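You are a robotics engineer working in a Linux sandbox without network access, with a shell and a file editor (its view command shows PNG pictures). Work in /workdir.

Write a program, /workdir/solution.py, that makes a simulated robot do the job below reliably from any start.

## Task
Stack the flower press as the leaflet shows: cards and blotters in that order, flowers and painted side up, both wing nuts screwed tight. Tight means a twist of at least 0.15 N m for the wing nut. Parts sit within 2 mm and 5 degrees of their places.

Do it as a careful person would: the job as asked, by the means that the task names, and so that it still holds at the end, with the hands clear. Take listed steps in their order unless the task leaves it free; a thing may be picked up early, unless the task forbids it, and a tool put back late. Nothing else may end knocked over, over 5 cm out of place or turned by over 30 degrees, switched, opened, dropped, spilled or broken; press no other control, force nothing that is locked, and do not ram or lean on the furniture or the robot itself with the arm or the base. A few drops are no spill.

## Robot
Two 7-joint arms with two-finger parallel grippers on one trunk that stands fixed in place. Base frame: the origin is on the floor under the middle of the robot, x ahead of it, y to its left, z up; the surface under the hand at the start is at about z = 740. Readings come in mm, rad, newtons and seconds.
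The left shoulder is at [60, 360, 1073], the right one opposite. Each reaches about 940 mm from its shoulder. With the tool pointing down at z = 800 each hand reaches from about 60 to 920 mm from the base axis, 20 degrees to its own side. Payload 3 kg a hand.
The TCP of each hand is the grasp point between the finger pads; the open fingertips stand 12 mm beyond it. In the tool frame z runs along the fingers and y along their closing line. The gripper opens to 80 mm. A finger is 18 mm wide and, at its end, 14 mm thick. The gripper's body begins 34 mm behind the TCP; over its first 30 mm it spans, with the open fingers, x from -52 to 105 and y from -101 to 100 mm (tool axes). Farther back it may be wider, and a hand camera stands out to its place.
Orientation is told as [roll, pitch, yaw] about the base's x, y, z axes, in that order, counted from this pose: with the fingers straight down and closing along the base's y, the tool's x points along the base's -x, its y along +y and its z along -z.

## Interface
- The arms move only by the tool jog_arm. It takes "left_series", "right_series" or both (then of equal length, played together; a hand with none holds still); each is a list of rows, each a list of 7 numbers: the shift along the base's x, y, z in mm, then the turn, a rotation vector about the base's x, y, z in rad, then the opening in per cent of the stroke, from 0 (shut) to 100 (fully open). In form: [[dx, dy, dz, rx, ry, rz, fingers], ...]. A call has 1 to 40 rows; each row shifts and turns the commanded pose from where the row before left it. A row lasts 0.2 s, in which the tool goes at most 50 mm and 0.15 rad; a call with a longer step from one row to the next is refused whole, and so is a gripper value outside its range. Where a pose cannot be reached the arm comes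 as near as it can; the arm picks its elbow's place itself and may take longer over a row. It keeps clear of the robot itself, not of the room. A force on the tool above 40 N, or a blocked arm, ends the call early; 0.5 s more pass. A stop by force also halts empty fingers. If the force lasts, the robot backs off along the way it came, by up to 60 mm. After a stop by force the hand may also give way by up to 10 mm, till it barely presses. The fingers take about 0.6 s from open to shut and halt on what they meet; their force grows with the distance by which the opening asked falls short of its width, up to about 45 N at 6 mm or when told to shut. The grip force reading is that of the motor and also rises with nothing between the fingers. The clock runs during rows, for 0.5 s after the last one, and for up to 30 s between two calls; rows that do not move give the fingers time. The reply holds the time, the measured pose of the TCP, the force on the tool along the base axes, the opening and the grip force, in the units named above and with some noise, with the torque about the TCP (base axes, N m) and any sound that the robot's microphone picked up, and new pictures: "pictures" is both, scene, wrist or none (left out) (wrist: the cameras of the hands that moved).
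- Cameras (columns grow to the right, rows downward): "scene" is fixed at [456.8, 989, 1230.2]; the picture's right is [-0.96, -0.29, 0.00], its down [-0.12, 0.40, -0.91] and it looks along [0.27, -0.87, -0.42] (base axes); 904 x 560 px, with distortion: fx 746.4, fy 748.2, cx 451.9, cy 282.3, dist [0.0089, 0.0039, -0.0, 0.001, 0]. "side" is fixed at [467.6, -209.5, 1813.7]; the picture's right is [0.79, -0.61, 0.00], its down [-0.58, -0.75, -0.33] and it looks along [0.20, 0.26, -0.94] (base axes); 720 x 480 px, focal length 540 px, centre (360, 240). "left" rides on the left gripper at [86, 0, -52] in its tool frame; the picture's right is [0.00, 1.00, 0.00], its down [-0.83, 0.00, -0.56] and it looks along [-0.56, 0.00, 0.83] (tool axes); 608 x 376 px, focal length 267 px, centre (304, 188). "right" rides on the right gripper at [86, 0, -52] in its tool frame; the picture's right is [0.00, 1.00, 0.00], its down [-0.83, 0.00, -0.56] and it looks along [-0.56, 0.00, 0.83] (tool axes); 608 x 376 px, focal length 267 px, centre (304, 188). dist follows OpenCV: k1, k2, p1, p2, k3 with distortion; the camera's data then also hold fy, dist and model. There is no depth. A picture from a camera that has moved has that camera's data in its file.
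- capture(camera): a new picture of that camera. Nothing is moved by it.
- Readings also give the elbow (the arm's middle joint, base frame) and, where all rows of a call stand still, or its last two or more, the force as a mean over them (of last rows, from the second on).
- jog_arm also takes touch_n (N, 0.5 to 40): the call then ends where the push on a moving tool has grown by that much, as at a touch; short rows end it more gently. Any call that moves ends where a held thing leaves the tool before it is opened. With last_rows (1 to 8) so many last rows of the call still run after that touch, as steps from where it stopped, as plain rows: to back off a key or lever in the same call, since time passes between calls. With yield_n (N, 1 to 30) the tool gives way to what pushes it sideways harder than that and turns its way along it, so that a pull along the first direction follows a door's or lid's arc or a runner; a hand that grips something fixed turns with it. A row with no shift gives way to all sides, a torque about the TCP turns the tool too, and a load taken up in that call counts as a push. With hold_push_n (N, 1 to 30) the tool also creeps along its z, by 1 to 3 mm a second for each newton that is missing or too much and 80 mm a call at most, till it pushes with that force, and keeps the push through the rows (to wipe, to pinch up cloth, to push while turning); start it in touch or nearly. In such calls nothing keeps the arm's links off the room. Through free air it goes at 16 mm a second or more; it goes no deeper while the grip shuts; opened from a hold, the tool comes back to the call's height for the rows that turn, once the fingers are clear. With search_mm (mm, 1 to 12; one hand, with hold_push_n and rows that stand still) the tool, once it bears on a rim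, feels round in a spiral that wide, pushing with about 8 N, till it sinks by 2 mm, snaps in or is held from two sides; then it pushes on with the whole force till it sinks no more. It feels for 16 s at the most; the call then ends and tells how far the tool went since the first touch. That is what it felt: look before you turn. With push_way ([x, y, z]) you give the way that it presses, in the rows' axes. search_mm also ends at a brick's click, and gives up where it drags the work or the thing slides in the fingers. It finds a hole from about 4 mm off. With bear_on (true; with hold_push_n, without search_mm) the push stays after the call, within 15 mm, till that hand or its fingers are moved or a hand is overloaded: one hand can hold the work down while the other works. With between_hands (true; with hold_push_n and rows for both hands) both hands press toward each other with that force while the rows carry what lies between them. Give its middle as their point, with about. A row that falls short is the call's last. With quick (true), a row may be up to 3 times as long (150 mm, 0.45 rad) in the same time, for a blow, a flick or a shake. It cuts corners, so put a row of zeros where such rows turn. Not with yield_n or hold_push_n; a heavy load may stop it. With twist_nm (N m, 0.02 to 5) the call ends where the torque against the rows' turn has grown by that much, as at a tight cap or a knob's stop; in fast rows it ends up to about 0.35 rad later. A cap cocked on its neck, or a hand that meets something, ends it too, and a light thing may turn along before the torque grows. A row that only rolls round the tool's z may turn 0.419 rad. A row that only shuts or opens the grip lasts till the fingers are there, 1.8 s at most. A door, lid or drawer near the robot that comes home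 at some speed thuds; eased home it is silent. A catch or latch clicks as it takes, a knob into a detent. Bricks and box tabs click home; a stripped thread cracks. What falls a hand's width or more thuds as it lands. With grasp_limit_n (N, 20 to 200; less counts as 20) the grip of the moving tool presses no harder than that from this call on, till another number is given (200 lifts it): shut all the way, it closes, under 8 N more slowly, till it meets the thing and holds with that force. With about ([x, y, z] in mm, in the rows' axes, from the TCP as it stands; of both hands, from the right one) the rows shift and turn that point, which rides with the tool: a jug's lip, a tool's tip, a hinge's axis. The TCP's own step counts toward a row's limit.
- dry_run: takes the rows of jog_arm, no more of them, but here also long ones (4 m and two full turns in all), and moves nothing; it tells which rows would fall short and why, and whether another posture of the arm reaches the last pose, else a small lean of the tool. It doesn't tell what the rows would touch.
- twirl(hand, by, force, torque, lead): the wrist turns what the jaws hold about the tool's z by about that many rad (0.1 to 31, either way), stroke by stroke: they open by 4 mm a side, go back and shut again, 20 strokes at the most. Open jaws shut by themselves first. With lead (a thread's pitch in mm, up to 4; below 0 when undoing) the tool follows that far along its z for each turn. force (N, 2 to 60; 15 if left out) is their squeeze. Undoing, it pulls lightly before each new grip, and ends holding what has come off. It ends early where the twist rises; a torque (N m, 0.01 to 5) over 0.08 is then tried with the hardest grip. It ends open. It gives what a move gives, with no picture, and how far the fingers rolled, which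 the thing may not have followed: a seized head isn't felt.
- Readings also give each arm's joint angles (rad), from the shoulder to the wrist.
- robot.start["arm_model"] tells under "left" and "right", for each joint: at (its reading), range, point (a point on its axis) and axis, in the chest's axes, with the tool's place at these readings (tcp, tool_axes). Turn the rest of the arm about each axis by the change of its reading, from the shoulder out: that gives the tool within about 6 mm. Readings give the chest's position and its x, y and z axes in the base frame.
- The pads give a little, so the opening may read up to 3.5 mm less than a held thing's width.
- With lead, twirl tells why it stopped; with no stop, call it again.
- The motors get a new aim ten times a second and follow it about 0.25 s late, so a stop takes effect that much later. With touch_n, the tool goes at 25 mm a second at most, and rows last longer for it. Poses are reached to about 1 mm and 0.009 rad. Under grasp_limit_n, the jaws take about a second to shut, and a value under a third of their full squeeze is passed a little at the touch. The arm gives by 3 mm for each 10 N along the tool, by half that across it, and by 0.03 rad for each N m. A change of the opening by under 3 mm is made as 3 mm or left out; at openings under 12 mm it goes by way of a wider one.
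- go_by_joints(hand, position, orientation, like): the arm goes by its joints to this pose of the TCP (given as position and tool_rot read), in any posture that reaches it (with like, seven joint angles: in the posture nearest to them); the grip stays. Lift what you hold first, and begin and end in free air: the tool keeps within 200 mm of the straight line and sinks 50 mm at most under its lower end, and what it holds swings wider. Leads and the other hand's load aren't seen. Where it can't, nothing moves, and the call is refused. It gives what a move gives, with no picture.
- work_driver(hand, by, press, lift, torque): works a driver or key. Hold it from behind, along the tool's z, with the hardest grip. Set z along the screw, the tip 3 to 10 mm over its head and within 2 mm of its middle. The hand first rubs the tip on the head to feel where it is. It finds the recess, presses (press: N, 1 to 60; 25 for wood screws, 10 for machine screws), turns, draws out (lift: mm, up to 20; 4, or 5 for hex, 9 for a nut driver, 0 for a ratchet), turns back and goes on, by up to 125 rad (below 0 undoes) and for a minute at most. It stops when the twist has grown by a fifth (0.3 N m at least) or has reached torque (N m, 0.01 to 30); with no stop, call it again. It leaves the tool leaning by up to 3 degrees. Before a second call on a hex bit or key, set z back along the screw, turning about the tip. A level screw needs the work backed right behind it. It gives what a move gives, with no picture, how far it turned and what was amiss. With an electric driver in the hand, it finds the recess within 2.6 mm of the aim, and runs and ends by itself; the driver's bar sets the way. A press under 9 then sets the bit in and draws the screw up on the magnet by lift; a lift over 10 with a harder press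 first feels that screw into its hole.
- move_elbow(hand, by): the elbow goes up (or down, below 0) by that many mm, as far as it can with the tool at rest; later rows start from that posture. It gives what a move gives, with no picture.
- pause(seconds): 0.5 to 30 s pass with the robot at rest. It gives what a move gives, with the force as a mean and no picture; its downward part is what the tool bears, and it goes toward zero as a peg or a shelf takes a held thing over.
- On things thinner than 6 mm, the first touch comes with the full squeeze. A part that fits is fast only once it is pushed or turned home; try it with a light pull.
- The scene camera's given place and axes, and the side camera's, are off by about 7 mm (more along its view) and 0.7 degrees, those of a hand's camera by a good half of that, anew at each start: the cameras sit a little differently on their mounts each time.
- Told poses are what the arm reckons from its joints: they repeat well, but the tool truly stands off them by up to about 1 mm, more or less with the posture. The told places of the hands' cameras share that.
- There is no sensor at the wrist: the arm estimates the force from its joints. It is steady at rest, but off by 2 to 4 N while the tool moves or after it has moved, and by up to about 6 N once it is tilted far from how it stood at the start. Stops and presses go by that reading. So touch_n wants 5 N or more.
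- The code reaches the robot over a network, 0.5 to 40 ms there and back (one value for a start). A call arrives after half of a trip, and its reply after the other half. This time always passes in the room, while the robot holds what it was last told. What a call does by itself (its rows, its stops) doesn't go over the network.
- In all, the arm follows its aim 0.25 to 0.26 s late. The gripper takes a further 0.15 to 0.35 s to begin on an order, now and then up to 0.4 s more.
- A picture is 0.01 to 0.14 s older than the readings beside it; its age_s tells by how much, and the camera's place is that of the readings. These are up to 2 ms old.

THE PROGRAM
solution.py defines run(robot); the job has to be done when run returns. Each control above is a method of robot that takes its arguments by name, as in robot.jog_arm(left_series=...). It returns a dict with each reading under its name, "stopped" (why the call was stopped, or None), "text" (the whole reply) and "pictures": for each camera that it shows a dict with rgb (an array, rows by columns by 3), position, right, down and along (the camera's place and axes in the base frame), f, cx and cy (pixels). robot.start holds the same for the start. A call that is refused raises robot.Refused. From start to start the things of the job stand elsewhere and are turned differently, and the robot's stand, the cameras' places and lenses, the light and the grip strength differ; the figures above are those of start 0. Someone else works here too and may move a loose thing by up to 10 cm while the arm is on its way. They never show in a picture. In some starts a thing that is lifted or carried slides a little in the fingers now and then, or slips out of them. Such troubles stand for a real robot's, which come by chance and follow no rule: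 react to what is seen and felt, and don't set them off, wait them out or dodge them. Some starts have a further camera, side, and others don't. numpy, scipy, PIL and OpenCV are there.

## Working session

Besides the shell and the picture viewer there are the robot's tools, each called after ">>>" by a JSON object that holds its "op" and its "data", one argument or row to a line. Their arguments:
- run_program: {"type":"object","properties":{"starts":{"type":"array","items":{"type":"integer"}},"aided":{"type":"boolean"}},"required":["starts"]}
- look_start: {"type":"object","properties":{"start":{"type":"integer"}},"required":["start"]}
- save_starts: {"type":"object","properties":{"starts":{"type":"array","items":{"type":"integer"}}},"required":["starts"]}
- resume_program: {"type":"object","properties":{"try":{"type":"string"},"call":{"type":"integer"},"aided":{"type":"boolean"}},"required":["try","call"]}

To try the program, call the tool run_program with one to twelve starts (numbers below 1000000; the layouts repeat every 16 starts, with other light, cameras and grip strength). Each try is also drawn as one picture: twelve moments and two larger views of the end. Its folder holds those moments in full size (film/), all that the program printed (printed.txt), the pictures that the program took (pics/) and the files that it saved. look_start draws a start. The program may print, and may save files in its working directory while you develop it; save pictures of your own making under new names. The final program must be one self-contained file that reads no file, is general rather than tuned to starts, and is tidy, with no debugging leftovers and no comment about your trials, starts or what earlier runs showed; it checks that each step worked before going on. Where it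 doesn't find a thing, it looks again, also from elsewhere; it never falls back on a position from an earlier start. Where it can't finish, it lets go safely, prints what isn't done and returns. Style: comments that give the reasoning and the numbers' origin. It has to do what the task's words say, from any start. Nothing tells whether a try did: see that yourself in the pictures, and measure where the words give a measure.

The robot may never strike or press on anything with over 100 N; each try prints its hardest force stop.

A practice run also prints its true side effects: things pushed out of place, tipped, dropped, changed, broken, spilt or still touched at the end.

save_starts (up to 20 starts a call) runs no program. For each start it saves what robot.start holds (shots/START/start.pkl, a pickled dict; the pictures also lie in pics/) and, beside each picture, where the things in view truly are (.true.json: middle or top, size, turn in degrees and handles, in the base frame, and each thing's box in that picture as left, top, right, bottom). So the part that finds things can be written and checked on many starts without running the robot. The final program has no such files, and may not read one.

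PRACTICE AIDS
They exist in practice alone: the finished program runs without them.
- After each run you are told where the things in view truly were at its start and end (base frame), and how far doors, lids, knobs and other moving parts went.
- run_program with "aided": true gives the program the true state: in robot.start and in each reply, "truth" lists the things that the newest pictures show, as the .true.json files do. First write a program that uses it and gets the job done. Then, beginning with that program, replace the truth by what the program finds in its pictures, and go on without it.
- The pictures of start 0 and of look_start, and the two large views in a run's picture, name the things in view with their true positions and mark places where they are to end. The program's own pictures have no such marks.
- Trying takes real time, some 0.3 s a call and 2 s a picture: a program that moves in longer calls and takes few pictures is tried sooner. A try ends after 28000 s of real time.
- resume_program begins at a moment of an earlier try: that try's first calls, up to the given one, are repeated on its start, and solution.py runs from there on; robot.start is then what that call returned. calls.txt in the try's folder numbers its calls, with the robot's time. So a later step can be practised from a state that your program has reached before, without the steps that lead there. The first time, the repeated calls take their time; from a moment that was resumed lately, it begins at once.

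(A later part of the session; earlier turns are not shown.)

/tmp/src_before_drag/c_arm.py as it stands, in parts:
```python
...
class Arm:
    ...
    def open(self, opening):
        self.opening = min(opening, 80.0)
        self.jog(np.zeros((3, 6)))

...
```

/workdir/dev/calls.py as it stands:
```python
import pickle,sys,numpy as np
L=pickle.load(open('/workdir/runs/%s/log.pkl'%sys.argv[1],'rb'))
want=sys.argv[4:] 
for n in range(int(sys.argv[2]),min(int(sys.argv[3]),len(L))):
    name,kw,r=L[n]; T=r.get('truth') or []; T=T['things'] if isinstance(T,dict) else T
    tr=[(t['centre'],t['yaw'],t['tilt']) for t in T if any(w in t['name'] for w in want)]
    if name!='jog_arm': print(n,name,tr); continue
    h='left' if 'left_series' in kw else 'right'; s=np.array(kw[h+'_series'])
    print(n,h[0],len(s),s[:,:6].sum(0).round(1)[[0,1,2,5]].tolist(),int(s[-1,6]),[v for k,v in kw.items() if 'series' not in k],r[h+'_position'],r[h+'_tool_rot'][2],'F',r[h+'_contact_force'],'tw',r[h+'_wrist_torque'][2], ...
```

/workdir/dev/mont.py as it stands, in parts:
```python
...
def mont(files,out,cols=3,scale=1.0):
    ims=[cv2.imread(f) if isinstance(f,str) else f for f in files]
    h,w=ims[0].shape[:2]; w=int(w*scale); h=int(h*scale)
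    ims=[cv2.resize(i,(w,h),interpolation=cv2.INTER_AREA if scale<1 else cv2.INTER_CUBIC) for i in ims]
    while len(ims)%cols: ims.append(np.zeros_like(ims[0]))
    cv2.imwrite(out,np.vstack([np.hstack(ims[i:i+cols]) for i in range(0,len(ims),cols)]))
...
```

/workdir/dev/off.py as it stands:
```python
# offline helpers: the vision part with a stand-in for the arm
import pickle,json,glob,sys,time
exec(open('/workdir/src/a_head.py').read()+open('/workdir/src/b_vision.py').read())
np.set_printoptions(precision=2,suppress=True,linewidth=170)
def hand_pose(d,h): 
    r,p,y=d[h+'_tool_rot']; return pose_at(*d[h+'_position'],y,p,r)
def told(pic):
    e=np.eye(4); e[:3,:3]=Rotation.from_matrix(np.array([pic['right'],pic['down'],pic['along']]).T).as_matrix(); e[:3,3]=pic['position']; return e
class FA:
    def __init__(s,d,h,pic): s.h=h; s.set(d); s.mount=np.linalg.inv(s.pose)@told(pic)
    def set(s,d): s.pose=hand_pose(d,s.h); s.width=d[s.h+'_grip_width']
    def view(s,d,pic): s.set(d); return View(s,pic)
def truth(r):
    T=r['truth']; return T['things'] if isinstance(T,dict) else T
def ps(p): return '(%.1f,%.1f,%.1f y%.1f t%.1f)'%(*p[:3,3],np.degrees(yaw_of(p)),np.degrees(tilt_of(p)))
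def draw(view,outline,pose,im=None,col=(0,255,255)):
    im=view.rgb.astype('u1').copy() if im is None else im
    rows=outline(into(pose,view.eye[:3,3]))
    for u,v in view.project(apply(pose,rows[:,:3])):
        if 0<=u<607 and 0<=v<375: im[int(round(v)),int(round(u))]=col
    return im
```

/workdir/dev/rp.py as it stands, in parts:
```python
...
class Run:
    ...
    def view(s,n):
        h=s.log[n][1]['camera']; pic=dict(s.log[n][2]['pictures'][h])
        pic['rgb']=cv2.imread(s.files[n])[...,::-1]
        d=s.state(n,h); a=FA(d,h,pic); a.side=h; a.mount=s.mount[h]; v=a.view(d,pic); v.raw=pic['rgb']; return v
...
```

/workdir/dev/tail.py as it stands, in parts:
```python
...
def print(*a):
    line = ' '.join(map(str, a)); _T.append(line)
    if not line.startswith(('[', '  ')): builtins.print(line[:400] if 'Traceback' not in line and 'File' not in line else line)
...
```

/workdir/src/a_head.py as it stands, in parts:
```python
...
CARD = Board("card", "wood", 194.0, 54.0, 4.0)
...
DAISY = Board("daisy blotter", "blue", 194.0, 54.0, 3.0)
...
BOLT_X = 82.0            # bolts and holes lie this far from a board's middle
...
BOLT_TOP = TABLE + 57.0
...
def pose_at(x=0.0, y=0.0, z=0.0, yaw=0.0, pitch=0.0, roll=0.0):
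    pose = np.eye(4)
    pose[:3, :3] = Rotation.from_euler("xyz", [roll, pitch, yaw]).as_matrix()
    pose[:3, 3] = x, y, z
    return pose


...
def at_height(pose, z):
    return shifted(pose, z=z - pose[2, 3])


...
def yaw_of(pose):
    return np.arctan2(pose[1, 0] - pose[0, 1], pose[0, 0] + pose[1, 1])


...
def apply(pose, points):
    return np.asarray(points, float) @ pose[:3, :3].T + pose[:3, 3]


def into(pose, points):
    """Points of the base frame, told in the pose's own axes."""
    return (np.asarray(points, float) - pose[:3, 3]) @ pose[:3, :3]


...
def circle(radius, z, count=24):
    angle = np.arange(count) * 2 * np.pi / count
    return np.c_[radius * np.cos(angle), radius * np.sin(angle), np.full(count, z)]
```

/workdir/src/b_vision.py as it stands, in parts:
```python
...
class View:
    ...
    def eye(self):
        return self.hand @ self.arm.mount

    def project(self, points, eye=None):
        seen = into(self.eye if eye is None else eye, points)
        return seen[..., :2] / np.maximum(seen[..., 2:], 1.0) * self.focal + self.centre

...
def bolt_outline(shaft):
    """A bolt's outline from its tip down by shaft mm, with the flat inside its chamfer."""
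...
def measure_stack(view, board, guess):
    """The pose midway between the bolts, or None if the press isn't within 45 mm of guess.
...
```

>>> {"op": "run_program", "data": {
  "starts": [96,97,98,99,100,101,102,103]
}}

```text
start 96: the program ran to its end; ended at 965 s after 581 calls; force stops 0; side effects: none; picture: runs/040_start96/film.png
truly, at the start (base frame, mm): press base middle [632.0, 134.0, 768.0], turned -67.0 degrees; press card middle [595.0, 379.0, 756.0], turned -79.0 degrees; pansy blotter middle [713.0, -140.0, 755.0], turned -84.0 degrees; press card middle [679.0, 398.0, 756.0], turned -78.0 degrees; fern blotter middle [541.0, -152.0, 755.0], turned -85.0 degrees; press card middle [763.0, 416.0, 756.0], turned -77.0 degrees; daisy blotter middle [627.0, -146.0, 755.0], turned -87.0 degrees; press card middle [847.0, 435.0, 756.0], turned -76.0 degrees; top board middle [799.0, -134.0, 759.0], turned -86.0 degrees; wing nut middle [737.0, 39.0, 750.0], turned 9.0 degrees; wing nut middle [788.0, 105.0, 750.0], turned -30.0 degrees; drying rest middle [670.0, -143.0, 747.0], turned -86.0 degrees; drying rest middle [721.0, 407.0, 747.0], turned -77.0 degrees
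truly, at the end (base frame, mm): press base middle [636.0, 135.0, 768.0], turned -56.0 degrees; press card middle [635.0, 134.0, 754.0], turned -56.0 degrees; pansy blotter middle [636.0, 135.0, 757.0], turned -57.0 degrees; press card middle [636.0, 134.0, 761.0], turned -57.0 degrees; fern blotter middle [635.0, 134.0, 764.0], turned -56.0 degrees; press card middle [636.0, 135.0, 768.0], turned -56.0 degrees; daisy blotter middle [636.0, 134.0, 771.0], turned -56.0 degrees; press card middle [636.0, 135.0, 775.0], turned -56.0 degrees; top board middle [635.0, 135.0, 782.0], turned -56.0 degrees; wing nut middle [681.0, 67.0, 797.0], turned 36.0 degrees; wing nut middle [590.0, 204.0, 797.0], turned 51.0 degrees; drying rest middle [721.0, 407.0, 747.0], turned -77.0 degrees
Trying again to lay the card: it hangs askew in the fingers.
Trying again to lay the card: it hangs askew in the fingers.
The press is stacked and both wing nuts are tight.
END t=965 calls=582

start 97: the program ran to its end; ended at 949 s after 579 calls; force stops 0; side effects: none; picture: runs/040_start97/film.png
truly, at the start (base frame, mm): press base middle [572.0, 36.0, 768.0], turned 58.0 degrees; press card middle [511.0, 277.0, 756.0], turned -97.0 degrees; pansy blotter middle [659.0, -284.0, 755.0], turned -91.0 degrees; press card middle [597.0, 269.0, 756.0], turned -96.0 degrees; fern blotter middle [487.0, -276.0, 755.0], turned -92.0 degrees; press card middle [682.0, 260.0, 756.0], turned -95.0 degrees; daisy blotter middle [573.0, -280.0, 755.0], turned -94.0 degrees; press card middle [768.0, 252.0, 756.0], turned -94.0 degrees; top board middle [745.0, -288.0, 759.0], turned -93.0 degrees; wing nut middle [659.0, -126.0, 750.0], turned 10.0 degrees;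 wing nut middle [734.0, -1.0, 750.0], turned -102.0 degrees; drying rest middle [616.0, -282.0, 747.0], turned -93.0 degrees; drying rest middle [640.0, 265.0, 747.0], turned -96.0 degrees
truly, at the end (base frame, mm): press base middle [565.0, 42.0, 768.0], turned 58.0 degrees; press card middle [565.0, 43.0, 754.0], turned -122.0 degrees; pansy blotter middle [566.0, 42.0, 757.0], turned -122.0 degrees; press card middle [566.0, 42.0, 761.0], turned -122.0 degrees; fern blotter middle [565.0, 42.0, 764.0], turned -122.0 degrees; press card middle [566.0, 42.0, 768.0], turned -122.0 degrees; daisy blotter middle [565.0, 42.0, 771.0], turned -121.0 degrees; press card middle [565.0, 43.0, 775.0], turned -122.0 degrees; top board middle [565.0, 43.0, 782.0], turned -122.0 degrees; wing nut middle [522.0, -28.0, 797.0], turned 74.0 degrees; wing nut middle [609.0, 112.0, 797.0], turned -89.0 degrees; drying rest middle [616.0, -282.0, 747.0], turned -93.0 degrees; drying rest middle [640.0, 265.0, 747.0], turned -96.0 degrees
The press is stacked and both wing nuts are tight.
END t=949 calls=580

start 98: the program ran to its end; ended at 885 s after 525 calls; force stops 0; side effects: none; picture: runs/040_start98/film.png
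truly, at the start (base frame, mm): press base middle [707.0, 98.0, 768.0], turned 11.0 degrees; press card middle [516.0, 374.0, 756.0], turned -85.0 degrees; pansy blotter middle [689.0, -137.0, 755.0], turned -100.0 degrees; press card middle [602.0, 384.0, 756.0], turned -84.0 degrees; fern blotter middle [520.0, -103.0, 755.0], turned -101.0 degrees; press card middle [687.0, 394.0, 756.0], turned -83.0 degrees; daisy blotter middle [605.0, -120.0, 755.0], turned -103.0 degrees; press card middle [773.0, 404.0, 756.0], turned -82.0 degrees; top board middle [773.0, -154.0, 759.0], turned -102.0 degrees; wing nut middle [662.0, 237.0, 750.0], turned 176.0 degrees; wing nut middle [539.0, 154.0, 750.0], turned 93.0 degrees; drying rest middle [647.0, -129.0, 747.0], turned -102.0 degrees; drying rest middle [645.0, 389.0, 747.0], turned -83.0 degrees
truly, at the end (base frame, mm): press base middle [678.0, 83.0, 768.0], turned 6.0 degrees; press card middle [679.0, 83.0, 754.0], turned 5.0 degrees; pansy blotter middle [678.0, 82.0, 757.0], turned -174.0 degrees; press card middle [678.0, 82.0, 761.0], turned 6.0 degrees; fern blotter middle [678.0, 83.0, 764.0], turned -174.0 degrees; press card middle [678.0, 83.0, 768.0], turned 6.0 degrees; daisy blotter middle [678.0, 83.0, 771.0], turned -174.0 degrees; press card middle [678.0, 83.0, 775.0], turned 6.0 degrees; top board middle [678.0, 83.0, 782.0], turned -175.0 degrees; wing nut middle [760.0, 91.0, 797.0], turned -140.0 degrees; wing nut middle [597.0, 75.0, 797.0], turned -159.0 degrees; drying rest middle [645.0, 389.0, 747.0], turned -83.0 degrees
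The press is stacked and both wing nuts are tight.
END t=885 calls=526

start 99: the program ran to its end; ended at 909 s after 537 calls; force stops 0; side effects: none; picture: runs/040_start99/film.png
truly, at the start (base frame, mm): press base middle [686.0, 161.0, 768.0], turned 11.0 degrees; press card middle [548.0, 383.0, 756.0], turned -80.0 degrees; pansy blotter middle [725.0, -197.0, 755.0], turned -83.0 degrees; press card middle [632.0, 400.0, 756.0], turned -79.0 degrees; fern blotter middle [554.0, -214.0, 755.0], turned -84.0 degrees; press card middle [717.0, 417.0, 756.0], turned -78.0 degrees; daisy blotter middle [640.0, -206.0, 755.0], turned -86.0 degrees; press card middle [801.0, 433.0, 756.0], turned -77.0 degrees; top board middle [811.0, -189.0, 759.0], turned -85.0 degrees; wing nut middle [692.0, 40.0, 750.0], turned 98.0 degrees; wing nut middle [529.0, 159.0, 750.0], turned -83.0 degrees; drying rest middle [682.0, -202.0, 747.0], turned -85.0 degrees; drying rest middle [674.0, 408.0, 747.0], turned -79.0 degrees
truly, at the end (base frame, mm): press base middle [644.0, 126.0, 768.0], turned 13.0 degrees; press card middle [645.0, 125.0, 754.0], turned 13.0 degrees; pansy blotter middle [645.0, 126.0, 757.0], turned -167.0 degrees; press card middle [645.0, 126.0, 761.0], turned 13.0 degrees; fern blotter middle [645.0, 127.0, 764.0], turned -167.0 degrees; press card middle [645.0, 126.0, 768.0], turned 13.0 degrees; daisy blotter middle [644.0, 126.0, 771.0], turned -166.0 degrees; press card middle [644.0, 127.0, 775.0], turned 14.0 degrees; top board middle [645.0, 127.0, 782.0], turned -167.0 degrees; wing nut middle [724.0, 145.0, 797.0], turned -152.0 degrees; wing nut middle [565.0, 107.0, 797.0], turned 30.0 degrees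; drying rest middle [674.0, 408.0, 747.0], turned -79.0 degrees; drying rest middle [682.0, -202.0, 747.0], turned -85.0 degrees
Trying again to screw a wing nut on: the nut is not where it was.
The press is stacked and both wing nuts are tight.
END t=909 calls=538

start 100: the program ran to its end; ended at 962 s after 580 calls; force stops 1, the hardest at 52 N; side effects: none; picture: runs/040_start100/film.png
truly, at the start (base frame, mm): press base middle [703.0, 132.0, 768.0], turned -69.0 degrees; press card middle [633.0, 431.0, 756.0], turned -102.0 degrees; pansy blotter middle [812.0, -190.0, 755.0], turned -99.0 degrees; press card middle [717.0, 414.0, 756.0], turned -101.0 degrees; fern blotter middle [643.0, -158.0, 755.0], turned -100.0 degrees; press card middle [802.0, 398.0, 756.0], turned -100.0 degrees; daisy blotter middle [727.0, -174.0, 755.0], turned -102.0 degrees; press card middle [886.0, 382.0, 756.0], turned -99.0 degrees; top board middle [896.0, -206.0, 759.0], turned -101.0 degrees; wing nut middle [573.0, 117.0, 750.0], turned -22.0 degrees; wing nut middle [662.0, -10.0, 750.0], turned 54.0 degrees; drying rest middle [760.0, 406.0, 747.0], turned -101.0 degrees; drying rest middle [770.0, -182.0, 747.0], turned -101.0 degrees
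truly, at the end (base frame, mm): press base middle [647.0, 121.0, 768.0], turned -68.0 degrees; press card middle [647.0, 122.0, 754.0], turned -67.0 degrees; pansy blotter middle [646.0, 122.0, 757.0], turned -67.0 degrees; press card middle [647.0, 121.0, 761.0], turned -67.0 degrees; fern blotter middle [647.0, 121.0, 764.0], turned -67.0 degrees; press card middle [646.0, 121.0, 768.0], turned -67.0 degrees; daisy blotter middle [646.0, 122.0, 771.0], turned -67.0 degrees; press card middle [647.0, 122.0, 775.0], turned -67.0 degrees; top board middle [647.0, 121.0, 782.0], turned -67.0 degrees; wing nut middle [678.0, 46.0, 797.0], turned -86.0 degrees; wing nut middle [615.0, 197.0, 797.0], turned 45.0 degrees; drying rest middle [760.0, 406.0, 747.0], turned -101.0 degrees
Trying again to screw a wing nut on: the left arm can't get there.
The press is stacked and both wing nuts are tight.
END t=962 calls=581

start 101: the program ran to its end; ended at 899 s after 534 calls; force stops 0; side effects: none; picture: runs/040_start101/film.png
truly, at the start (base frame, mm): press base middle [628.0, 141.0, 768.0], turned 84.0 degrees; press card middle [538.0, 493.0, 756.0], turned -94.0 degrees; pansy blotter middle [783.0, -109.0, 755.0], turned -98.0 degrees; press card middle [624.0, 490.0, 756.0], turned -93.0 degrees; fern blotter middle [613.0, -80.0, 755.0], turned -99.0 degrees; press card middle [710.0, 487.0, 756.0], turned -92.0 degrees; daisy blotter middle [698.0, -94.0, 755.0], turned -101.0 degrees; press card middle [796.0, 483.0, 756.0], turned -91.0 degrees; top board middle [868.0, -123.0, 759.0], turned -100.0 degrees; wing nut middle [840.0, 57.0, 750.0], turned -98.0 degrees; wing nut middle [718.0, 176.0, 750.0], turned 120.0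 degrees; drying rest middle [740.0, -101.0, 747.0], turned -100.0 degrees; drying rest middle [667.0, 488.0, 747.0], turned -92.0 degrees
truly, at the end (base frame, mm): press base middle [626.0, 140.0, 768.0], turned 92.0 degrees; press card middle [625.0, 140.0, 754.0], turned -88.0 degrees; pansy blotter middle [626.0, 140.0, 757.0], turned -87.0 degrees; press card middle [625.0, 140.0, 761.0], turned -88.0 degrees; fern blotter middle [626.0, 140.0, 764.0], turned -88.0 degrees; press card middle [626.0, 140.0, 768.0], turned -88.0 degrees; daisy blotter middle [625.0, 140.0, 771.0], turned -88.0 degrees; press card middle [625.0, 141.0, 775.0], turned -88.0 degrees; top board middle [626.0, 140.0, 782.0], turned -88.0 degrees; wing nut middle [629.0, 58.0, 797.0], turned 36.0 degrees; wing nut middle [623.0, 222.0, 797.0], turned -126.0 degrees; drying rest middle [667.0, 488.0, 747.0], turned -92.0 degrees
The press is stacked and both wing nuts are tight.
END t=899 calls=535

start 102: the program ran to its end; ended at 879 s after 533 calls; force stops 0; side effects: none; picture: runs/040_start102/film.png
truly, at the start (base frame, mm): press base middle [556.0, 189.0, 768.0], turned -78.0 degrees; press card middle [530.0, 418.0, 756.0], turned -81.0 degrees; pansy blotter middle [766.0, -108.0, 755.0], turned -90.0 degrees; press card middle [615.0, 433.0, 756.0], turned -80.0 degrees; fern blotter middle [594.0, -103.0, 755.0], turned -91.0 degrees; press card middle [699.0, 449.0, 756.0], turned -79.0 degrees; daisy blotter middle [680.0, -106.0, 755.0], turned -93.0 degrees; press card middle [784.0, 465.0, 756.0], turned -78.0 degrees; top board middle [852.0, -111.0, 759.0], turned -92.0 degrees; wing nut middle [702.0, 295.0, 750.0],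 turned -141.0 degrees; wing nut middle [693.0, 159.0, 750.0], turned -120.0 degrees; drying rest middle [723.0, -107.0, 747.0], turned -92.0 degrees; drying rest middle [657.0, 441.0, 747.0], turned -79.0 degrees
truly, at the end (base frame, mm): press base middle [560.0, 188.0, 768.0], turned -68.0 degrees; press card middle [560.0, 187.0, 754.0], turned -68.0 degrees; pansy blotter middle [561.0, 187.0, 757.0], turned -68.0 degrees; press card middle [561.0, 187.0, 761.0], turned -68.0 degrees; fern blotter middle [561.0, 188.0, 764.0], turned -68.0 degrees; press card middle [561.0, 188.0, 768.0], turned -68.0 degrees; daisy blotter middle [560.0, 187.0, 771.0], turned -68.0 degrees; press card middle [561.0, 187.0, 775.0], turned -68.0 degrees; top board middle [560.0, 188.0, 782.0], turned -68.0 degrees; wing nut middle [530.0, 264.0, 797.0], turned -122.0 degrees; wing nut middle [591.0, 112.0, 797.0], turned 31.0 degrees; drying rest middle [657.0, 441.0, 747.0], turned -79.0 degrees
Trying again to screw a wing nut on: the nut is not where it was.
The press is stacked and both wing nuts are tight.
END t=879 calls=534

start 103: the program ran to its end; ended at 865 s after 525 calls; force stops 0; side effects: none; picture: runs/040_start103/film.png
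truly, at the start (base frame, mm): press base middle [608.0, 223.0, 768.0], turned 6.0 degrees; press card middle [504.0, 424.0, 756.0], turned -90.0 degrees; pansy blotter middle [680.0, -115.0, 755.0], turned -84.0 degrees; press card middle [590.0, 426.0, 756.0], turned -89.0 degrees; fern blotter middle [509.0, -129.0, 755.0], turned -84.0 degrees; press card middle [676.0, 428.0, 756.0], turned -88.0 degrees; daisy blotter middle [594.0, -122.0, 755.0], turned -86.0 degrees; press card middle [762.0, 430.0, 756.0], turned -87.0 degrees; top board middle [766.0, -107.0, 759.0], turned -85.0 degrees; wing nut middle [728.0, 72.0, 750.0], turned -61.0 degrees; wing nut middle [763.0, 183.0, 750.0], turned 42.0 degrees; drying rest middle [637.0, -118.0, 747.0], turned -85.0 degrees; drying rest middle [633.0, 427.0, 747.0], turned -89.0 degrees
truly, at the end (base frame, mm): press base middle [578.0, 196.0, 768.0], turned 4.0 degrees; press card middle [578.0, 196.0, 754.0], turned 4.0 degrees; pansy blotter middle [579.0, 195.0, 757.0], turned -176.0 degrees; press card middle [579.0, 197.0, 761.0], turned 4.0 degrees; fern blotter middle [578.0, 196.0, 764.0], turned -176.0 degrees; press card middle [578.0, 196.0, 768.0], turned 4.0 degrees; daisy blotter middle [578.0, 196.0, 771.0], turned -176.0 degrees; press card middle [578.0, 196.0, 775.0], turned 5.0 degrees; top board middle [578.0, 197.0, 782.0], turned -176.0 degrees; wing nut middle [497.0, 190.0, 797.0], turned 27.0 degrees; wing nut middle [660.0, 202.0, 797.0], turned -137.0 degrees; drying rest middle [633.0, 427.0, 747.0], turned -89.0 degrees
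The press is stacked and both wing nuts are tight.
END t=865 calls=526
```

```bash
cd /workdir && grep -n -B14 -A6 "can't get there" runs/040_start100/trace.txt | cut -c1-170; python3 - <<'EOF'
import pickle
L=pickle.load(open('/workdir/runs/040_start100/log.pkl','rb'))
for i,(n,kw,r) in enumerate(L):
    s=r.get('stopped')
    if s and 'touch' not in s and 'torque' not in s: print(i,s[:300])
EOF
for s in 99 102; do grep -n -B4 -A3 "not where" runs/040_start$s/trace.txt | cut -c1-170; done;  grep -n -B3 -A3 "askew" runs/040_start96/trace.txt | cut -c1-170
```

```text
49-[219 t321] measure_stack right card (642.2,120.9,776.4 y111.4 t0.0)
50-[221 t324] measure_board top board (895.8,-206.5,764.4 y79.3 t0.1)
51-[223 t325] measure_board top board (896.1,-206.4,764.1 y79.3 t0.1)
52-[231 t340] draw_in (807.7,-189.6,764.1 y79.3 t0.0)
53-[233 t342] measure_board top board (807.3,-189.0,764.0 y79.4 t0.2)
54-[239 t352] measure_held (13.7,-0.1,3.3 y-0.4 t0.7) was (14.2,-0.1,3.3 y-0.3 t0.4)
55-[250 t362] measure_stack right top board (642.3,120.6,786.4 y111.5 t0.0)
56-[250 t362] STEP screw a wing nut on
57-[253 t369] measure_stack left top board (641.8,122.2,786.4 y-68.7 t0.0)
58-[255 t372] measure_nut (661.4,-9.6,740.0 y53.8 t0.0) up q0.83
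59-[255 t372] measure_nut (572.8,118.1,740.0 y158.8 t0.0) up q0.80
60-[255 t372] measure_nut (661.3,-9.7,740.0 y54.1 t0.0) up q0.83
61-[255 t372] measure_nut (572.8,118.1,740.0 y160.0 t0.0) up q0.80
62-[255 t372] measure_nut (633.7,116.0,786.4 y-147.9 t0.0) FALLEN q0.35
63:Trying again to screw a wing nut on: the left arm can't get there.
64-[266 t387] measure_stack left top board (642.6,122.2,786.4 y-68.5 t0.0)
65-[268 t390] measure_nut (660.6,-8.9,740.0 y53.9 t0.0) up q0.83
66-[268 t390] measure_nut (572.4,118.6,740.0 y159.1 t0.0) up q0.80
67-[268 t390] measure_nut (660.5,-8.9,740.0 y54.1 t0.0) up q0.83
68-[268 t390] measure_nut (572.5,118.5,740.0 y158.6 t0.0) up q0.80
69-[268 t390] measure_nut (655.5,164.9,740.0 y33.1 t0.0) up q0.40
263 stopped in row 1 (left hand): the force on the tool passed its limit at 52 N (the readings are from after the stop); the commanded pose is now the measured one
278 stopped in row 5 (left hand): the force on the tool changed by as much as was asked; the commanded pose now lies on the row's line, as far along as the tool got
325 stopped in row 11 (left hand): the force on the tool changed by as much as was asked; the commanded pose now lies on the row's line, as far along as the tool got
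77-[380 t627] measure_nut (529.9,159.2,740.0 y97.4 t0.0) up q0.79
78-[380 t627] measure_nut (677.3,127.3,786.4 y177.8 t0.0) FALLEN q0.32
79-[380 t627] measure_nut (637.4,125.9,786.4 y-162.1 t0.0) FALLEN q0.32
80-[380 t627] measure_nut (600.8,117.7,786.4 y120.0 t0.0) FALLEN q0.29
81:Trying again to screw a wing nut on: the nut is not where it was.
82-[389 t639] measure_stack left top board (645.6,122.5,786.4 y9.8 t0.0)
83-[391 t640] measure_nut (541.1,233.2,740.0 y96.9 t0.0) up q0.82
84-[391 t640] measure_nut (541.1,233.2,740.0 y96.7 t0.0) up q0.82
74-[365 t583] measure_stack left top board (565.8,191.1,786.4 y-72.1 t0.0)
75-[367 t586] measure_nut (694.0,158.6,740.0 y59.8 t0.0) up q0.79
76-[367 t586] measure_nut (694.0,158.6,740.0 y59.8 t0.0) up q0.79
77-[367 t586] measure_nut (610.1,160.7,740.0 y107.7 t0.0) up q0.04
78:Trying again to screw a wing nut on: the nut is not where it was.
79-[374 t597] measure_stack left top board (566.1,190.6,786.4 y-72.0 t0.0)
80-[376 t600] measure_nut (670.9,65.5,740.0 y32.9 t0.0) up q0.80
81-[376 t600] measure_nut (670.9,65.5,740.0 y32.4 t0.0) up q0.80
42-[181 t273] measure_board card (823.3,428.6,757.9 y-76.1 t0.2)
43-[187 t284] measure_held (7.3,-0.3,-3.3 y-0.1 t0.1) was (7.2,-0.0,-3.4 y-0.1 t0.3)
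44-[195 t291] measure_held (7.5,-0.3,-3.4 y-0.1 t4.4) was (7.3,-0.3,-3.3 y-0.1 t0.1)
45:Trying again to lay the card: it hangs askew in the fingers.
46-[204 t305] measure_board card (822.8,428.9,757.8 y-76.1 t0.1)
47-[204 t305] free_grips [-7, 40, -45, 80, -80]
48-[206 t307] measure_stack left daisy blotter (630.9,134.0,772.4 y-67.0 t0.0)
49-[208 t310] measure_board card (822.8,429.0,758.0 y-76.1 t0.1)
50-[214 t321] measure_held (7.2,-0.2,-2.5 y0.2 t0.4) was (7.0,0.0,-2.5 y0.3 t0.0)
51-[222 t328] measure_held (7.3,-0.2,-2.7 y0.2 t4.6) was (7.2,-0.2,-2.5 y0.2 t0.4)
52:Trying again to lay the card: it hangs askew in the fingers.
53-[231 t341] measure_board card (823.0,428.7,757.6 y-75.9 t0.1)
54-[231 t341] free_grips [-7, 40, -45, -80]
55-[233 t344] measure_stack left daisy blotter (631.6,133.9,772.4 y-67.5 t0.0)
```

```bash
cd /workdir && python3 dev/calls.py 040_start100 254 280 | cut -c1-220; python3 dev/calls.py 040_start96 186 226 | cut -c1-200; python3 - <<'EOF'
import pickle
L=pickle.load(open('/workdir/runs/040_start100/log.pkl','rb'))
for i in range(259,265): print(i, L[i][2].get('left_joint angles'), L[i][2].get('left_elbow'), L[i][2].get('text','')[:300].replace('\n',' '))
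EOF
```

```text
254 l 10 [-76.4, -14.4, 109.7, 1.2] 100 [] [561.5, 115.9, 945.0] 0.0 F [3.2, 1.9, -0.8] tw -0.12 w 80.0  
255 capture []
256 l 3 [-21.5, 4.2, 85.0, 0.0] 100 [] [540.4, 120.7, 1030.5] 0.0 F [0.3, 1.1, -0.4] tw -0.08 w 80.0  
257 capture []
258 l 10 [32.4, -2.6, -195.5, 1.2] 75 [] [572.4, 118.1, 834.7] 1.225 F [0.0, 1.8, 0.1] tw 0.16 w 60.0  
259 l 3 [0.4, -0.0, -41.7, -0.0] 75 [] [573.6, 117.5, 797.2] 1.222 F [-3.3, 0.6, 11.5] tw 0.06 w 59.2  
260 l 2 [-0.8, 0.6, -4.2, -0.0] 75 [] [573.7, 117.4, 796.9] 1.222 F [-3.1, 0.1, 17.8] tw 0.11 w 59.2  
261 l 2 [-0.9, 0.7, -3.9, -0.0] 75 [] [573.7, 117.1, 796.4] 1.222 F [-4.7, -0.4, 25.7] tw 0.1 w 58.8  
262 l 2 [-0.9, 1.0, -3.4, -0.0] 75 [] [573.6, 117.0, 796.2] 1.222 F [-6.2, 0.5, 32.1] tw 0.06 w 58.8  
263 l 3 [0.0, 0.0, 0.0, 0.0] 90 [] [571.0, 117.8, 793.3] 1.223 F [0.4, 0.6, 0.4] tw 0.15 w 62.2 stopped in row 1 ( 
264 l 4 [0.0, 0.0, 41.7, 0.0] 90 [] [570.6, 118.3, 837.2] 1.223 F [1.9, 0.5, -0.2] tw -0.1 w 73.2  
265 l 19 [67.2, 13.9, -2.2, -2.4] 87 [] [637.4, 133.0, 835.7] -1.199 F [-0.3, -0.3, -0.3] tw -0.13 w 70.2  
266 capture []
267 l 10 [-74.6, -14.9, 109.3, 1.2] 100 [] [562.8, 117.7, 944.4] -0.002 F [2.1, 1.4, -2.1] tw -0.09 w 80.0  
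268 capture []
269 l 4 [-22.8, 2.6, 85.6, 0.0] 100 [] [540.1, 120.7, 1030.4] -0.003 F [1.2, 1.2, 0.6] tw -0.14 w 80.0  
270 capture []
271 l 10 [32.4, -2.2, -195.4, 1.2] 75 [] [572.1, 118.6, 834.4] 1.201 F [2.6, 1.3, 1.9] tw 0.08 w 60.0  
272 l 3 [0.4, -0.1, -41.4, -0.0] 75 [] [572.8, 118.8, 793.2] 1.199 F [-0.4, -0.4, 0.0] tw 0.05 w 60.0  
273 capture []
274 l 3 [0.6, -0.3, -18.2, -0.0] 52 [] [573.0, 117.9, 775.1] 1.157 F [-0.2, 0.4, 1.9] tw 0.11 w 42.0  
275 l 2 [0.4, 0.6, -0.1, 0.0] 52 [] [573.6, 118.9, 774.9] 1.159 F [-0.1, -0.9, 1.0] tw 0.06 w 42.0  
276 l 2 [-0.2, -0.4, 0.1, -0.0] 52 [] [574.2, 118.1, 774.6] 1.159 F [-0.3, -0.3, 0.4] tw -0.03 w 42.0  
277 l 2 [-0.8, 0.4, 0.4, -0.0] 52 [] [572.4, 118.9, 775.8] 1.159 F [0.2, 0.3, 0.5] tw -0.08 w 42.0  
278 l 5 [0.0, 0.0, -18.0, 0.0] 52 [6.0] [572.4, 118.0, 764.2] 1.157 F [1.4, 1.1, -0.6] tw -0.08 w 42.0 stopped in row 5 ( 
279 l 3 [0.0, 0.0, 0.0, 0.0] 0 [30] [572.3, 118.7, 764.0] 1.157 F [1.7, -0.1, 0.3] tw -0.04 w 33.2  
186 l 13 [-193.1, -295.4, 0.7, 0.2] 0 [] [628.6, 140.7, 823.1] -1.169 F [-0.9, 0.5, -0.2] tw -0.07 w 53.4  
187 capture []
188 l 3 [-0.2, 0.0, -14.8, 0.0] 0 [] [628.0, 140.7, 807.7] -1.161 F [-1.0, 0.0, 0.9] tw 0.0 w 53.4  
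189 l 2 [0.4, 0.0, 0.6, -0.0] 0 [] [627.9, 140.8, 808.7] -1.17 F [-0.5, -0.6, 0.0] tw -0.1 w 53.4  
190 l 2 [0.5, -0.1, -0.4, 0.0] 0 [] [629.0, 140.7, 808.2] -1.171 F [-0.9, -0.6, -0.2] tw 0.01 w 53.4  
191 l 2 [-0.6, 0.0, 0.1, 0.0] 0 [] [628.1, 140.3, 808.2] -1.161 F [-0.8, -0.7, -1.0] tw -0.14 w 53.4  
192 l 8 [0.0, 0.0, -12.0, 0.0] 0 [6.0] [628.2, 140.5, 797.5] -1.161 F [-1.7, -0.9, 1.9] tw 0.0 w 53.1  
193 capture []
194 l 4 [0.0, 0.0, 21.5, 0.0] 0 [] [627.8, 140.7, 818.1] -1.161 F [-0.3, -1.2, -1.8] tw 0.04 w 53.1  
195 capture []
196 l 2 [0.0, 0.0, 3.9, 0.0] 0 [] [628.0, 140.6, 821.9] -1.161 F [-0.3, -0.1, -0.6] tw -0.14 w 53.1  
197 l 16 [193.1, 295.9, 0.0, -0.2] 0 [] [821.4, 436.1, 821.4] -1.325 F [-1.0, -1.0, -1.4] tw 0.01 w 53.1  
198 l 5 [-0.3, 0.4, -52.5, 0.0] 0 [] [821.3, 436.2, 769.2] -1.327 F [-0.6, -0.6, 0.0] tw -0.05 w 53.1  
199 l 4 [-0.2, 0.3, -7.8, 0.0] 0 [6.0] [821.4, 436.6, 762.1] -1.327 F [-1.2, -0.5, 0.0] tw 0.03 w 53.1  
200 l 3 [0.0, 0.0, 0.0, 0.0] 85 [] [821.3, 436.5, 762.1] -1.327 F [-1.2, -0.3, 0.1] tw 0.03 w 68.1  
201 l 5 [0.0, 0.0, 72.9, 0.0] 85 [] [820.8, 436.5, 834.7] -1.327 F [-0.8, 0.6, 0.2] tw -0.06 w 68.1  
202 l 3 [0.0, 0.0, 0.0, 0.0] 100 [] [820.9, 436.5, 834.6] -1.327 F [-0.9, 0.5, 0.1] tw -0.06 w 80.1  
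203 l 2 [-0.3, -0.3, 0.4, -0.0] 85 [] [820.8, 436.2, 835.1] -1.332 F [0.1, -0.7, 0.3] tw 0.02 w 68.1  
204 capture []
205 l 10 [-192.7, -295.4, -0.1, 0.2] 85 [] [628.2, 140.9, 835.1] -1.164 F [-2.0, 1.1, -0.8] tw -0.11 w 68.1  
206 capture []
207 l 10 [192.8, 295.2, -0.1, -0.2] 85 [] [820.4, 436.8, 835.0] -1.326 F [-1.6, -0.4, 0.4] tw -0.06 w 68.1  
208 capture []
209 l 4 [0.6, -0.6, -50.0, -0.0] 85 [] [821.7, 436.2, 784.8] -1.325 F [0.2, 0.3, -0.4] tw 0.05 w 68.1  
210 l 6 [-0.7, 0.0, -23.8, -0.0] 85 [6.0] [820.6, 435.7, 760.2] -1.333 F [-1.5, 1.0, -0.5] tw -0.05 w 68.1  
211 l 3 [0.0, 0.0, 0.0, 0.0] 0 [20] [820.8, 435.7, 760.5] -1.333 F [-1.5, 0.7, -0.7] tw 0.02 w 53.1  
212 l 7 [0.0, 0.0, 61.5, 0.0] 0 [] [820.6, 436.1, 822.1] -1.333 F [-1.2, -0.7, 0.2] tw -0.05 w 53.1  
213 l 13 [-192.5, -295.7, -0.1, 0.2] 0 [] [628.9, 140.0, 822.0] -1.175 F [-0.8, 1.0, -0.3] tw 0.03 w 53.1  
214 capture []
215 l 3 [-0.6, 0.7, -14.6, 0.0] 0 [] [628.1, 141.5, 807.7] -1.175 F [-0.8, 0.0, 1.0] tw 0.02 w 53.1  
216 l 2 [0.2, -0.8, -0.3, 0.0] 0 [] [628.6, 140.5, 807.6] -1.175 F [-0.4, -0.2, -0.7] tw -0.1 w 53.1  
217 l 2 [-0.3, 0.2, -0.2, 0.0] 0 [] [628.3, 140.9, 807.2] -1.17 F [-0.5, 0.5, -0.3] tw -0.05 w 53.1  
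218 l 2 [-0.0, -0.2, 0.2, -0.0] 0 [] [628.2, 140.8, 807.2] -1.17 F [-0.9, -0.1, 0.3] tw -0.11 w 53.1  
219 l 8 [0.0, 0.0, -12.0, 0.0] 0 [6.0] [628.3, 140.8, 796.8] -1.168 F [-1.1, -0.9, 4.2] tw 0.09 w 53.1  
220 capture []
221 l 4 [0.0, 0.0, 21.7, 0.0] 0 [] [627.8, 140.6, 816.8] -1.169 F [-0.9, -0.3, -1.2] tw -0.12 w 53.1  
222 capture []
223 l 2 [0.0, 0.0, 5.2, 0.0] 0 [] [628.0, 140.6, 822.0] -1.169 F [-0.8, 0.5, -1.2] tw -0.03 w 53.1  
224 l 16 [193.1, 295.7, 0.0, -0.2] 0 [] [821.2, 436.8, 821.7] -1.332 F [-0.8, 0.0, -0.2] tw -0.11 w 53.1  
225 l 5 [-0.1, -0.5, -53.5, 0.0] 0 [] [821.5, 435.9, 768.8] -1.332 F [-0.2, 0.0, -0.9] tw -0.01 w 53.1  
259 [0.841, 0.56, -0.372, 2.133, 0.407, 0.499, 1.384] [237.9, 205.9, 1299.8] time_s: 377.5 left_position: [573.6, 117.5, 797.2] left_tool_rot: [-0.015, -0.002, 1.222] left_contact_force: [-3.3, 0.6, 11.5] left_wrist_torque: [-0.23, -0.35, 0.06] left_grip_width: 59.2 left_grasp_force: 0.1 left_joint angles: [0.841, 0.56, -0.372, 2.133, 0.407, 0.499, 1.384] left_elbow: [237.9,
260 [0.84, 0.562, -0.37, 2.131, 0.408, 0.501, 1.382] [237.9, 205.9, 1299.8] time_s: 378.4 left_position: [573.7, 117.4, 796.9] left_tool_rot: [-0.014, 0.0, 1.222] left_contact_force: [-3.1, 0.1, 17.8] left_wrist_torque: [-0.18, -0.54, 0.11] left_grip_width: 59.2 left_grasp_force: 0.0 left_joint angles: [0.84, 0.562, -0.37, 2.131, 0.408, 0.501, 1.382] left_elbow: [237.9, 205
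261 [0.838, 0.564, -0.37, 2.131, 0.408, 0.499, 1.382] [239.0, 205.9, 1299.0] time_s: 379.4 left_position: [573.7, 117.1, 796.4] left_tool_rot: [-0.014, -0.002, 1.222] left_contact_force: [-4.7, -0.4, 25.7] left_wrist_torque: [-0.18, -0.89, 0.1] left_grip_width: 58.8 left_grasp_force: 0.0 left_joint angles: [0.838, 0.564, -0.37, 2.131, 0.408, 0.499, 1.382] left_elbow: [239.0,
262 [0.841, 0.565, -0.372, 2.129, 0.405, 0.503, 1.388] [238.0, 206.0, 1299.1] time_s: 380.3 left_position: [573.6, 117.0, 796.2] left_tool_rot: [-0.012, -0.003, 1.222] left_contact_force: [-6.2, 0.5, 32.1] left_wrist_torque: [-0.29, -1.38, 0.06] left_grip_width: 58.8 left_grasp_force: 0.0 left_joint angles: [0.841, 0.565, -0.372, 2.129, 0.405, 0.503, 1.388] left_elbow: [238.0
263 [0.85, 0.562, -0.375, 2.147, 0.403, 0.482, 1.393] [236.7, 204.9, 1298.8] time_s: 381.3 left_position: [571.0, 117.8, 793.3] left_tool_rot: [-0.017, -0.01, 1.223] left_contact_force: [0.4, 0.6, 0.4] left_mean force: [-7.27, 1.23, 33.52] left_wrist_torque: [-0.23, -0.07, 0.15] left_grip_width: 62.2 left_grasp_force: 0.1 left_joint angles: [0.85, 0.562, -0.375, 2.147, 0.403
264 [0.885, 0.464, -0.426, 2.161, 0.34, 0.572, 1.433] [218.9, 219.9, 1322.1] time_s: 382.6 left_position: [570.6, 118.3, 837.2] left_tool_rot: [-0.007, -0.004, 1.223] left_contact_force: [1.9, 0.5, -0.2] left_wrist_torque: [-0.16, 0.21, -0.1] left_grip_width: 73.2 left_grasp_force: 0.1 left_joint angles: [0.885, 0.464, -0.426, 2.161, 0.34, 0.572, 1.433] left_elbow: [218.9, 2
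```

```bash
cd /workdir && for d in runs/040_*; do echo -n "$d: "; grep -c measure_held $d/trace.txt; done; grep "measure_stack\|measure_held\|calibrate" runs/040_start96/trace.txt | cut -c1-140 | head -40; cat dev/rp.py | head -40; cat dev/mont.py
```

```text
runs/040_start100: 8
runs/040_start101: 8
runs/040_start102: 8
runs/040_start103: 8
runs/040_start96: 12
runs/040_start97: 8
runs/040_start98: 8
runs/040_start99: 8
[16 t23] calibrate left 1.00 [-89.5  -3.5  55.3]
[28 t43] calibrate right 1.00 [-91.3   2.8  55. ]
[33 t60] measure_stack left base (631.7,133.9,752.0 y-67.6 t0.0)
[35 t62] measure_stack left base (631.7,133.9,752.0 y-67.6 t0.0)
[39 t67] measure_stack left base (631.7,133.9,752.0 y-67.5 t0.0)
[47 t79] measure_held (8.3,-0.2,-2.7 y0.2 t0.3) was (8.2,0.0,-3.0 y0.3 t0.1)
[58 t91] measure_stack left card (631.5,134.2,756.0 y-67.5 t0.0)
[61 t99] measure_stack right card (630.6,134.0,756.0 y112.7 t0.0)
[70 t112] measure_held (6.2,0.5,-3.5 y0.0 t0.3) was (6.0,-0.0,-3.5 y0.1 t0.3)
[80 t124] measure_stack right pansy blotter (631.1,134.0,759.0 y112.4 t0.0)
[83 t132] measure_stack left pansy blotter (631.7,133.9,758.8 y-67.6 t0.0)
[91 t144] measure_held (7.2,-0.2,-2.2 y-0.0 t0.1) was (7.1,-0.0,-2.6 y-0.1 t0.1)
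[102 t156] measure_stack left card (631.7,133.8,762.8 y-67.6 t0.0)
[105 t164] measure_stack right card (630.8,133.7,762.8 y112.4 t0.0)
[113 t177] measure_held (5.2,0.4,-4.9 y-0.1 t0.1) was (5.0,0.0,-4.6 y0.1 t0.4)
[123 t188] measure_stack right fern blotter (630.7,133.7,765.8 y112.7 t0.0)
[126 t195] measure_stack left fern blotter (631.6,133.5,765.6 y-67.8 t0.0)
[134 t208] measure_held (6.9,-0.1,-3.0 y-0.2 t0.5) was (7.1,0.0,-3.3 y-0.1 t0.3)
[145 t220] measure_stack left card (631.8,133.8,769.6 y-67.5 t0.0)
[148 t226] measure_stack right card (630.6,133.8,769.6 y112.4 t0.0)
[156 t239] measure_held (5.5,0.4,-4.5 y-0.3 t0.6) was (5.5,-0.0,-4.6 y-0.3 t0.3)
[167 t251] measure_stack right daisy blotter (630.7,133.5,772.6 y112.5 t0.0)
[170 t258] measure_stack left daisy blotter (631.1,133.9,772.4 y-67.0 t0.0)
[187 t284] measure_held (7.3,-0.3,-3.3 y-0.1 t0.1) was (7.2,-0.0,-3.4 y-0.1 t0.3)
[195 t291] measure_held (7.5,-0.3,-3.4 y-0.1 t4.4) was (7.3,-0.3,-3.3 y-0.1 t0.1)
[206 t307] measure_stack left daisy blotter (630.9,134.0,772.4 y-67.0 t0.0)
[214 t321] measure_held (7.2,-0.2,-2.5 y0.2 t0.4) was (7.0,0.0,-2.5 y0.3 t0.0)
[222 t328] measure_held (7.3,-0.2,-2.7 y0.2 t4.6) was (7.2,-0.2,-2.5 y0.2 t0.4)
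[233 t344] measure_stack left daisy blotter (631.6,133.9,772.4 y-67.5 t0.0)
[242 t358] measure_held (7.2,-0.2,-3.0 y-0.1 t0.6) was (7.4,-0.0,-3.7 y-0.0 t0.1)
[253 t370] measure_stack left card (631.8,134.0,776.4 y-67.4 t0.0)
[256 t377] measure_stack right card (630.5,133.6,776.4 y112.4 t0.0)
[264 t390] measure_held (5.4,0.2,3.5 y-0.2 t0.8) was (5.2,-0.0,3.5 y-0.1 t0.4)
[272 t398] measure_stack right top board (630.5,133.9,786.4 y112.6 t0.0)
[275 t405] measure_stack left top board (631.1,134.9,786.4 y-67.4 t0.0)
[415 t668] measure_stack left top board (640.4,139.2,786.4 y-60.6 t0.0)
[417 t669] measure_stack left top board (640.5,138.9,786.4 y-60.7 t0.0)
# offline access to a run: Run('014_start0').view(286)
import sys; sys.path.insert(0,'/workdir/dev')
from off import *
import os,re
class Run:
    def __init__(s,name):
        s.dir='/workdir/runs/'+name; s.log=pickle.load(open(s.dir+'/log.pkl','rb')); s.mount={}
        for h in('left','right'):
            d=s.log[0][2]
            if h in d['pictures']: s.mount[h]=np.linalg.inv(hand_pose(d,h))@told(d['pictures'][h])
        if os.path.exists(s.dir+'/mounts.pkl'): s.mount.update(pickle.load(open(s.dir+'/mounts.pkl','rb')))
        s.files=dict(zip(s.shots(),[f for f in sorted(glob.glob(s.dir+'/pics/*.png'),key=lambda f:int(os.path.basename(f).split('_')[0])) if not os.path.basename(f).startswith('000')]))
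    def state(s,n,h):
        for k in range(n,-1,-1):
            if h+'_position' in s.log[k][2]: return s.log[k][2]
    def shots(s): return [n for n,l in enumerate(s.log) if l[0]=='capture']
    def view(s,n):
        h=s.log[n][1]['camera']; pic=dict(s.log[n][2]['pictures'][h])
        pic['rgb']=cv2.imread(s.files[n])[...,::-1]
        d=s.state(n,h); a=FA(d,h,pic); a.side=h; a.mount=s.mount[h]; v=a.view(d,pic); v.raw=pic['rgb']; return v
    def truth(s,n):
        for k in range(n,-1,-1):
            if s.log[k][2].get('truth'): return truth(s.log[k][2])
import cv2,sys,numpy as np
def mont(files,out,cols=3,scale=1.0):
    ims=[cv2.imread(f) if isinstance(f,str) else f for f in files]
    h,w=ims[0].shape[:2]; w=int(w*scale); h=int(h*scale)
    ims=[cv2.resize(i,(w,h),interpolation=cv2.INTER_AREA if scale<1 else cv2.INTER_CUBIC) for i in ims]
    while len(ims)%cols: ims.append(np.zeros_like(ims[0]))
    cv2.imwrite(out,np.vstack([np.hstack(ims[i:i+cols]) for i in range(0,len(ims),cols)]))
if __name__=='__main__': mont(sys.argv[4:],sys.argv[1],int(sys.argv[2]),float(sys.argv[3]))
```

```bash
cd /workdir && cat > /tmp/v.py <<'EOF'
import sys; sys.path.insert(0,'/workdir/dev')
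from rp import *
from mont import mont
R=Run('040_start96')
ims=[]
for n in (170,206,233,145):
    v=R.view(n); board=DAISY if n!=145 else CARD
    z=772.4 if n!=145 else 769.6
    g=pose_at(631.7,133.9,z,np.radians(-67.55))
    p=measure_stack(v,board,g); print(n,p[:2,3].round(2),np.degrees(yaw_of(p)).round(2))
    for end in (-1,1):
        h=apply(at_height(g,BOLT_TOP),(end*BOLT_X,0,-12)); uv=v.project(h); r=45 if end<0 else 22
        x0,y0=int(uv[0])-r,max(int(uv[1])-r,0); s=360/(2*r)
        im=cv2.resize(np.ascontiguousarray(v.raw[y0:y0+2*r,x0:x0+2*r,::-1]),(360,360),interpolation=cv2.INTER_CUBIC)
        for q,c in ((g,(0,255,0)),(p,(0,0,255))):
            b=at_height(q,BOLT_TOP)@pose_at(end*BOLT_X)
            for pt in v.project(apply(b,bolt_outline(22)(into(b,v.eye[:3,3]))[:,:3])): cv2.circle(im,tuple(np.int32((pt-(x0,y0)+0.5)*s)),1,c,-1)
        ims.append(im)
mont(ims,'/tmp/m.png',4)
EOF
python3 /tmp/v.py
```

```text
170 [630.67 134.61] -66.95
206 [630.82 133.97] -67.0
233 [631.54 133.83] -67.54
145 [631.82 133.79] -67.5
```

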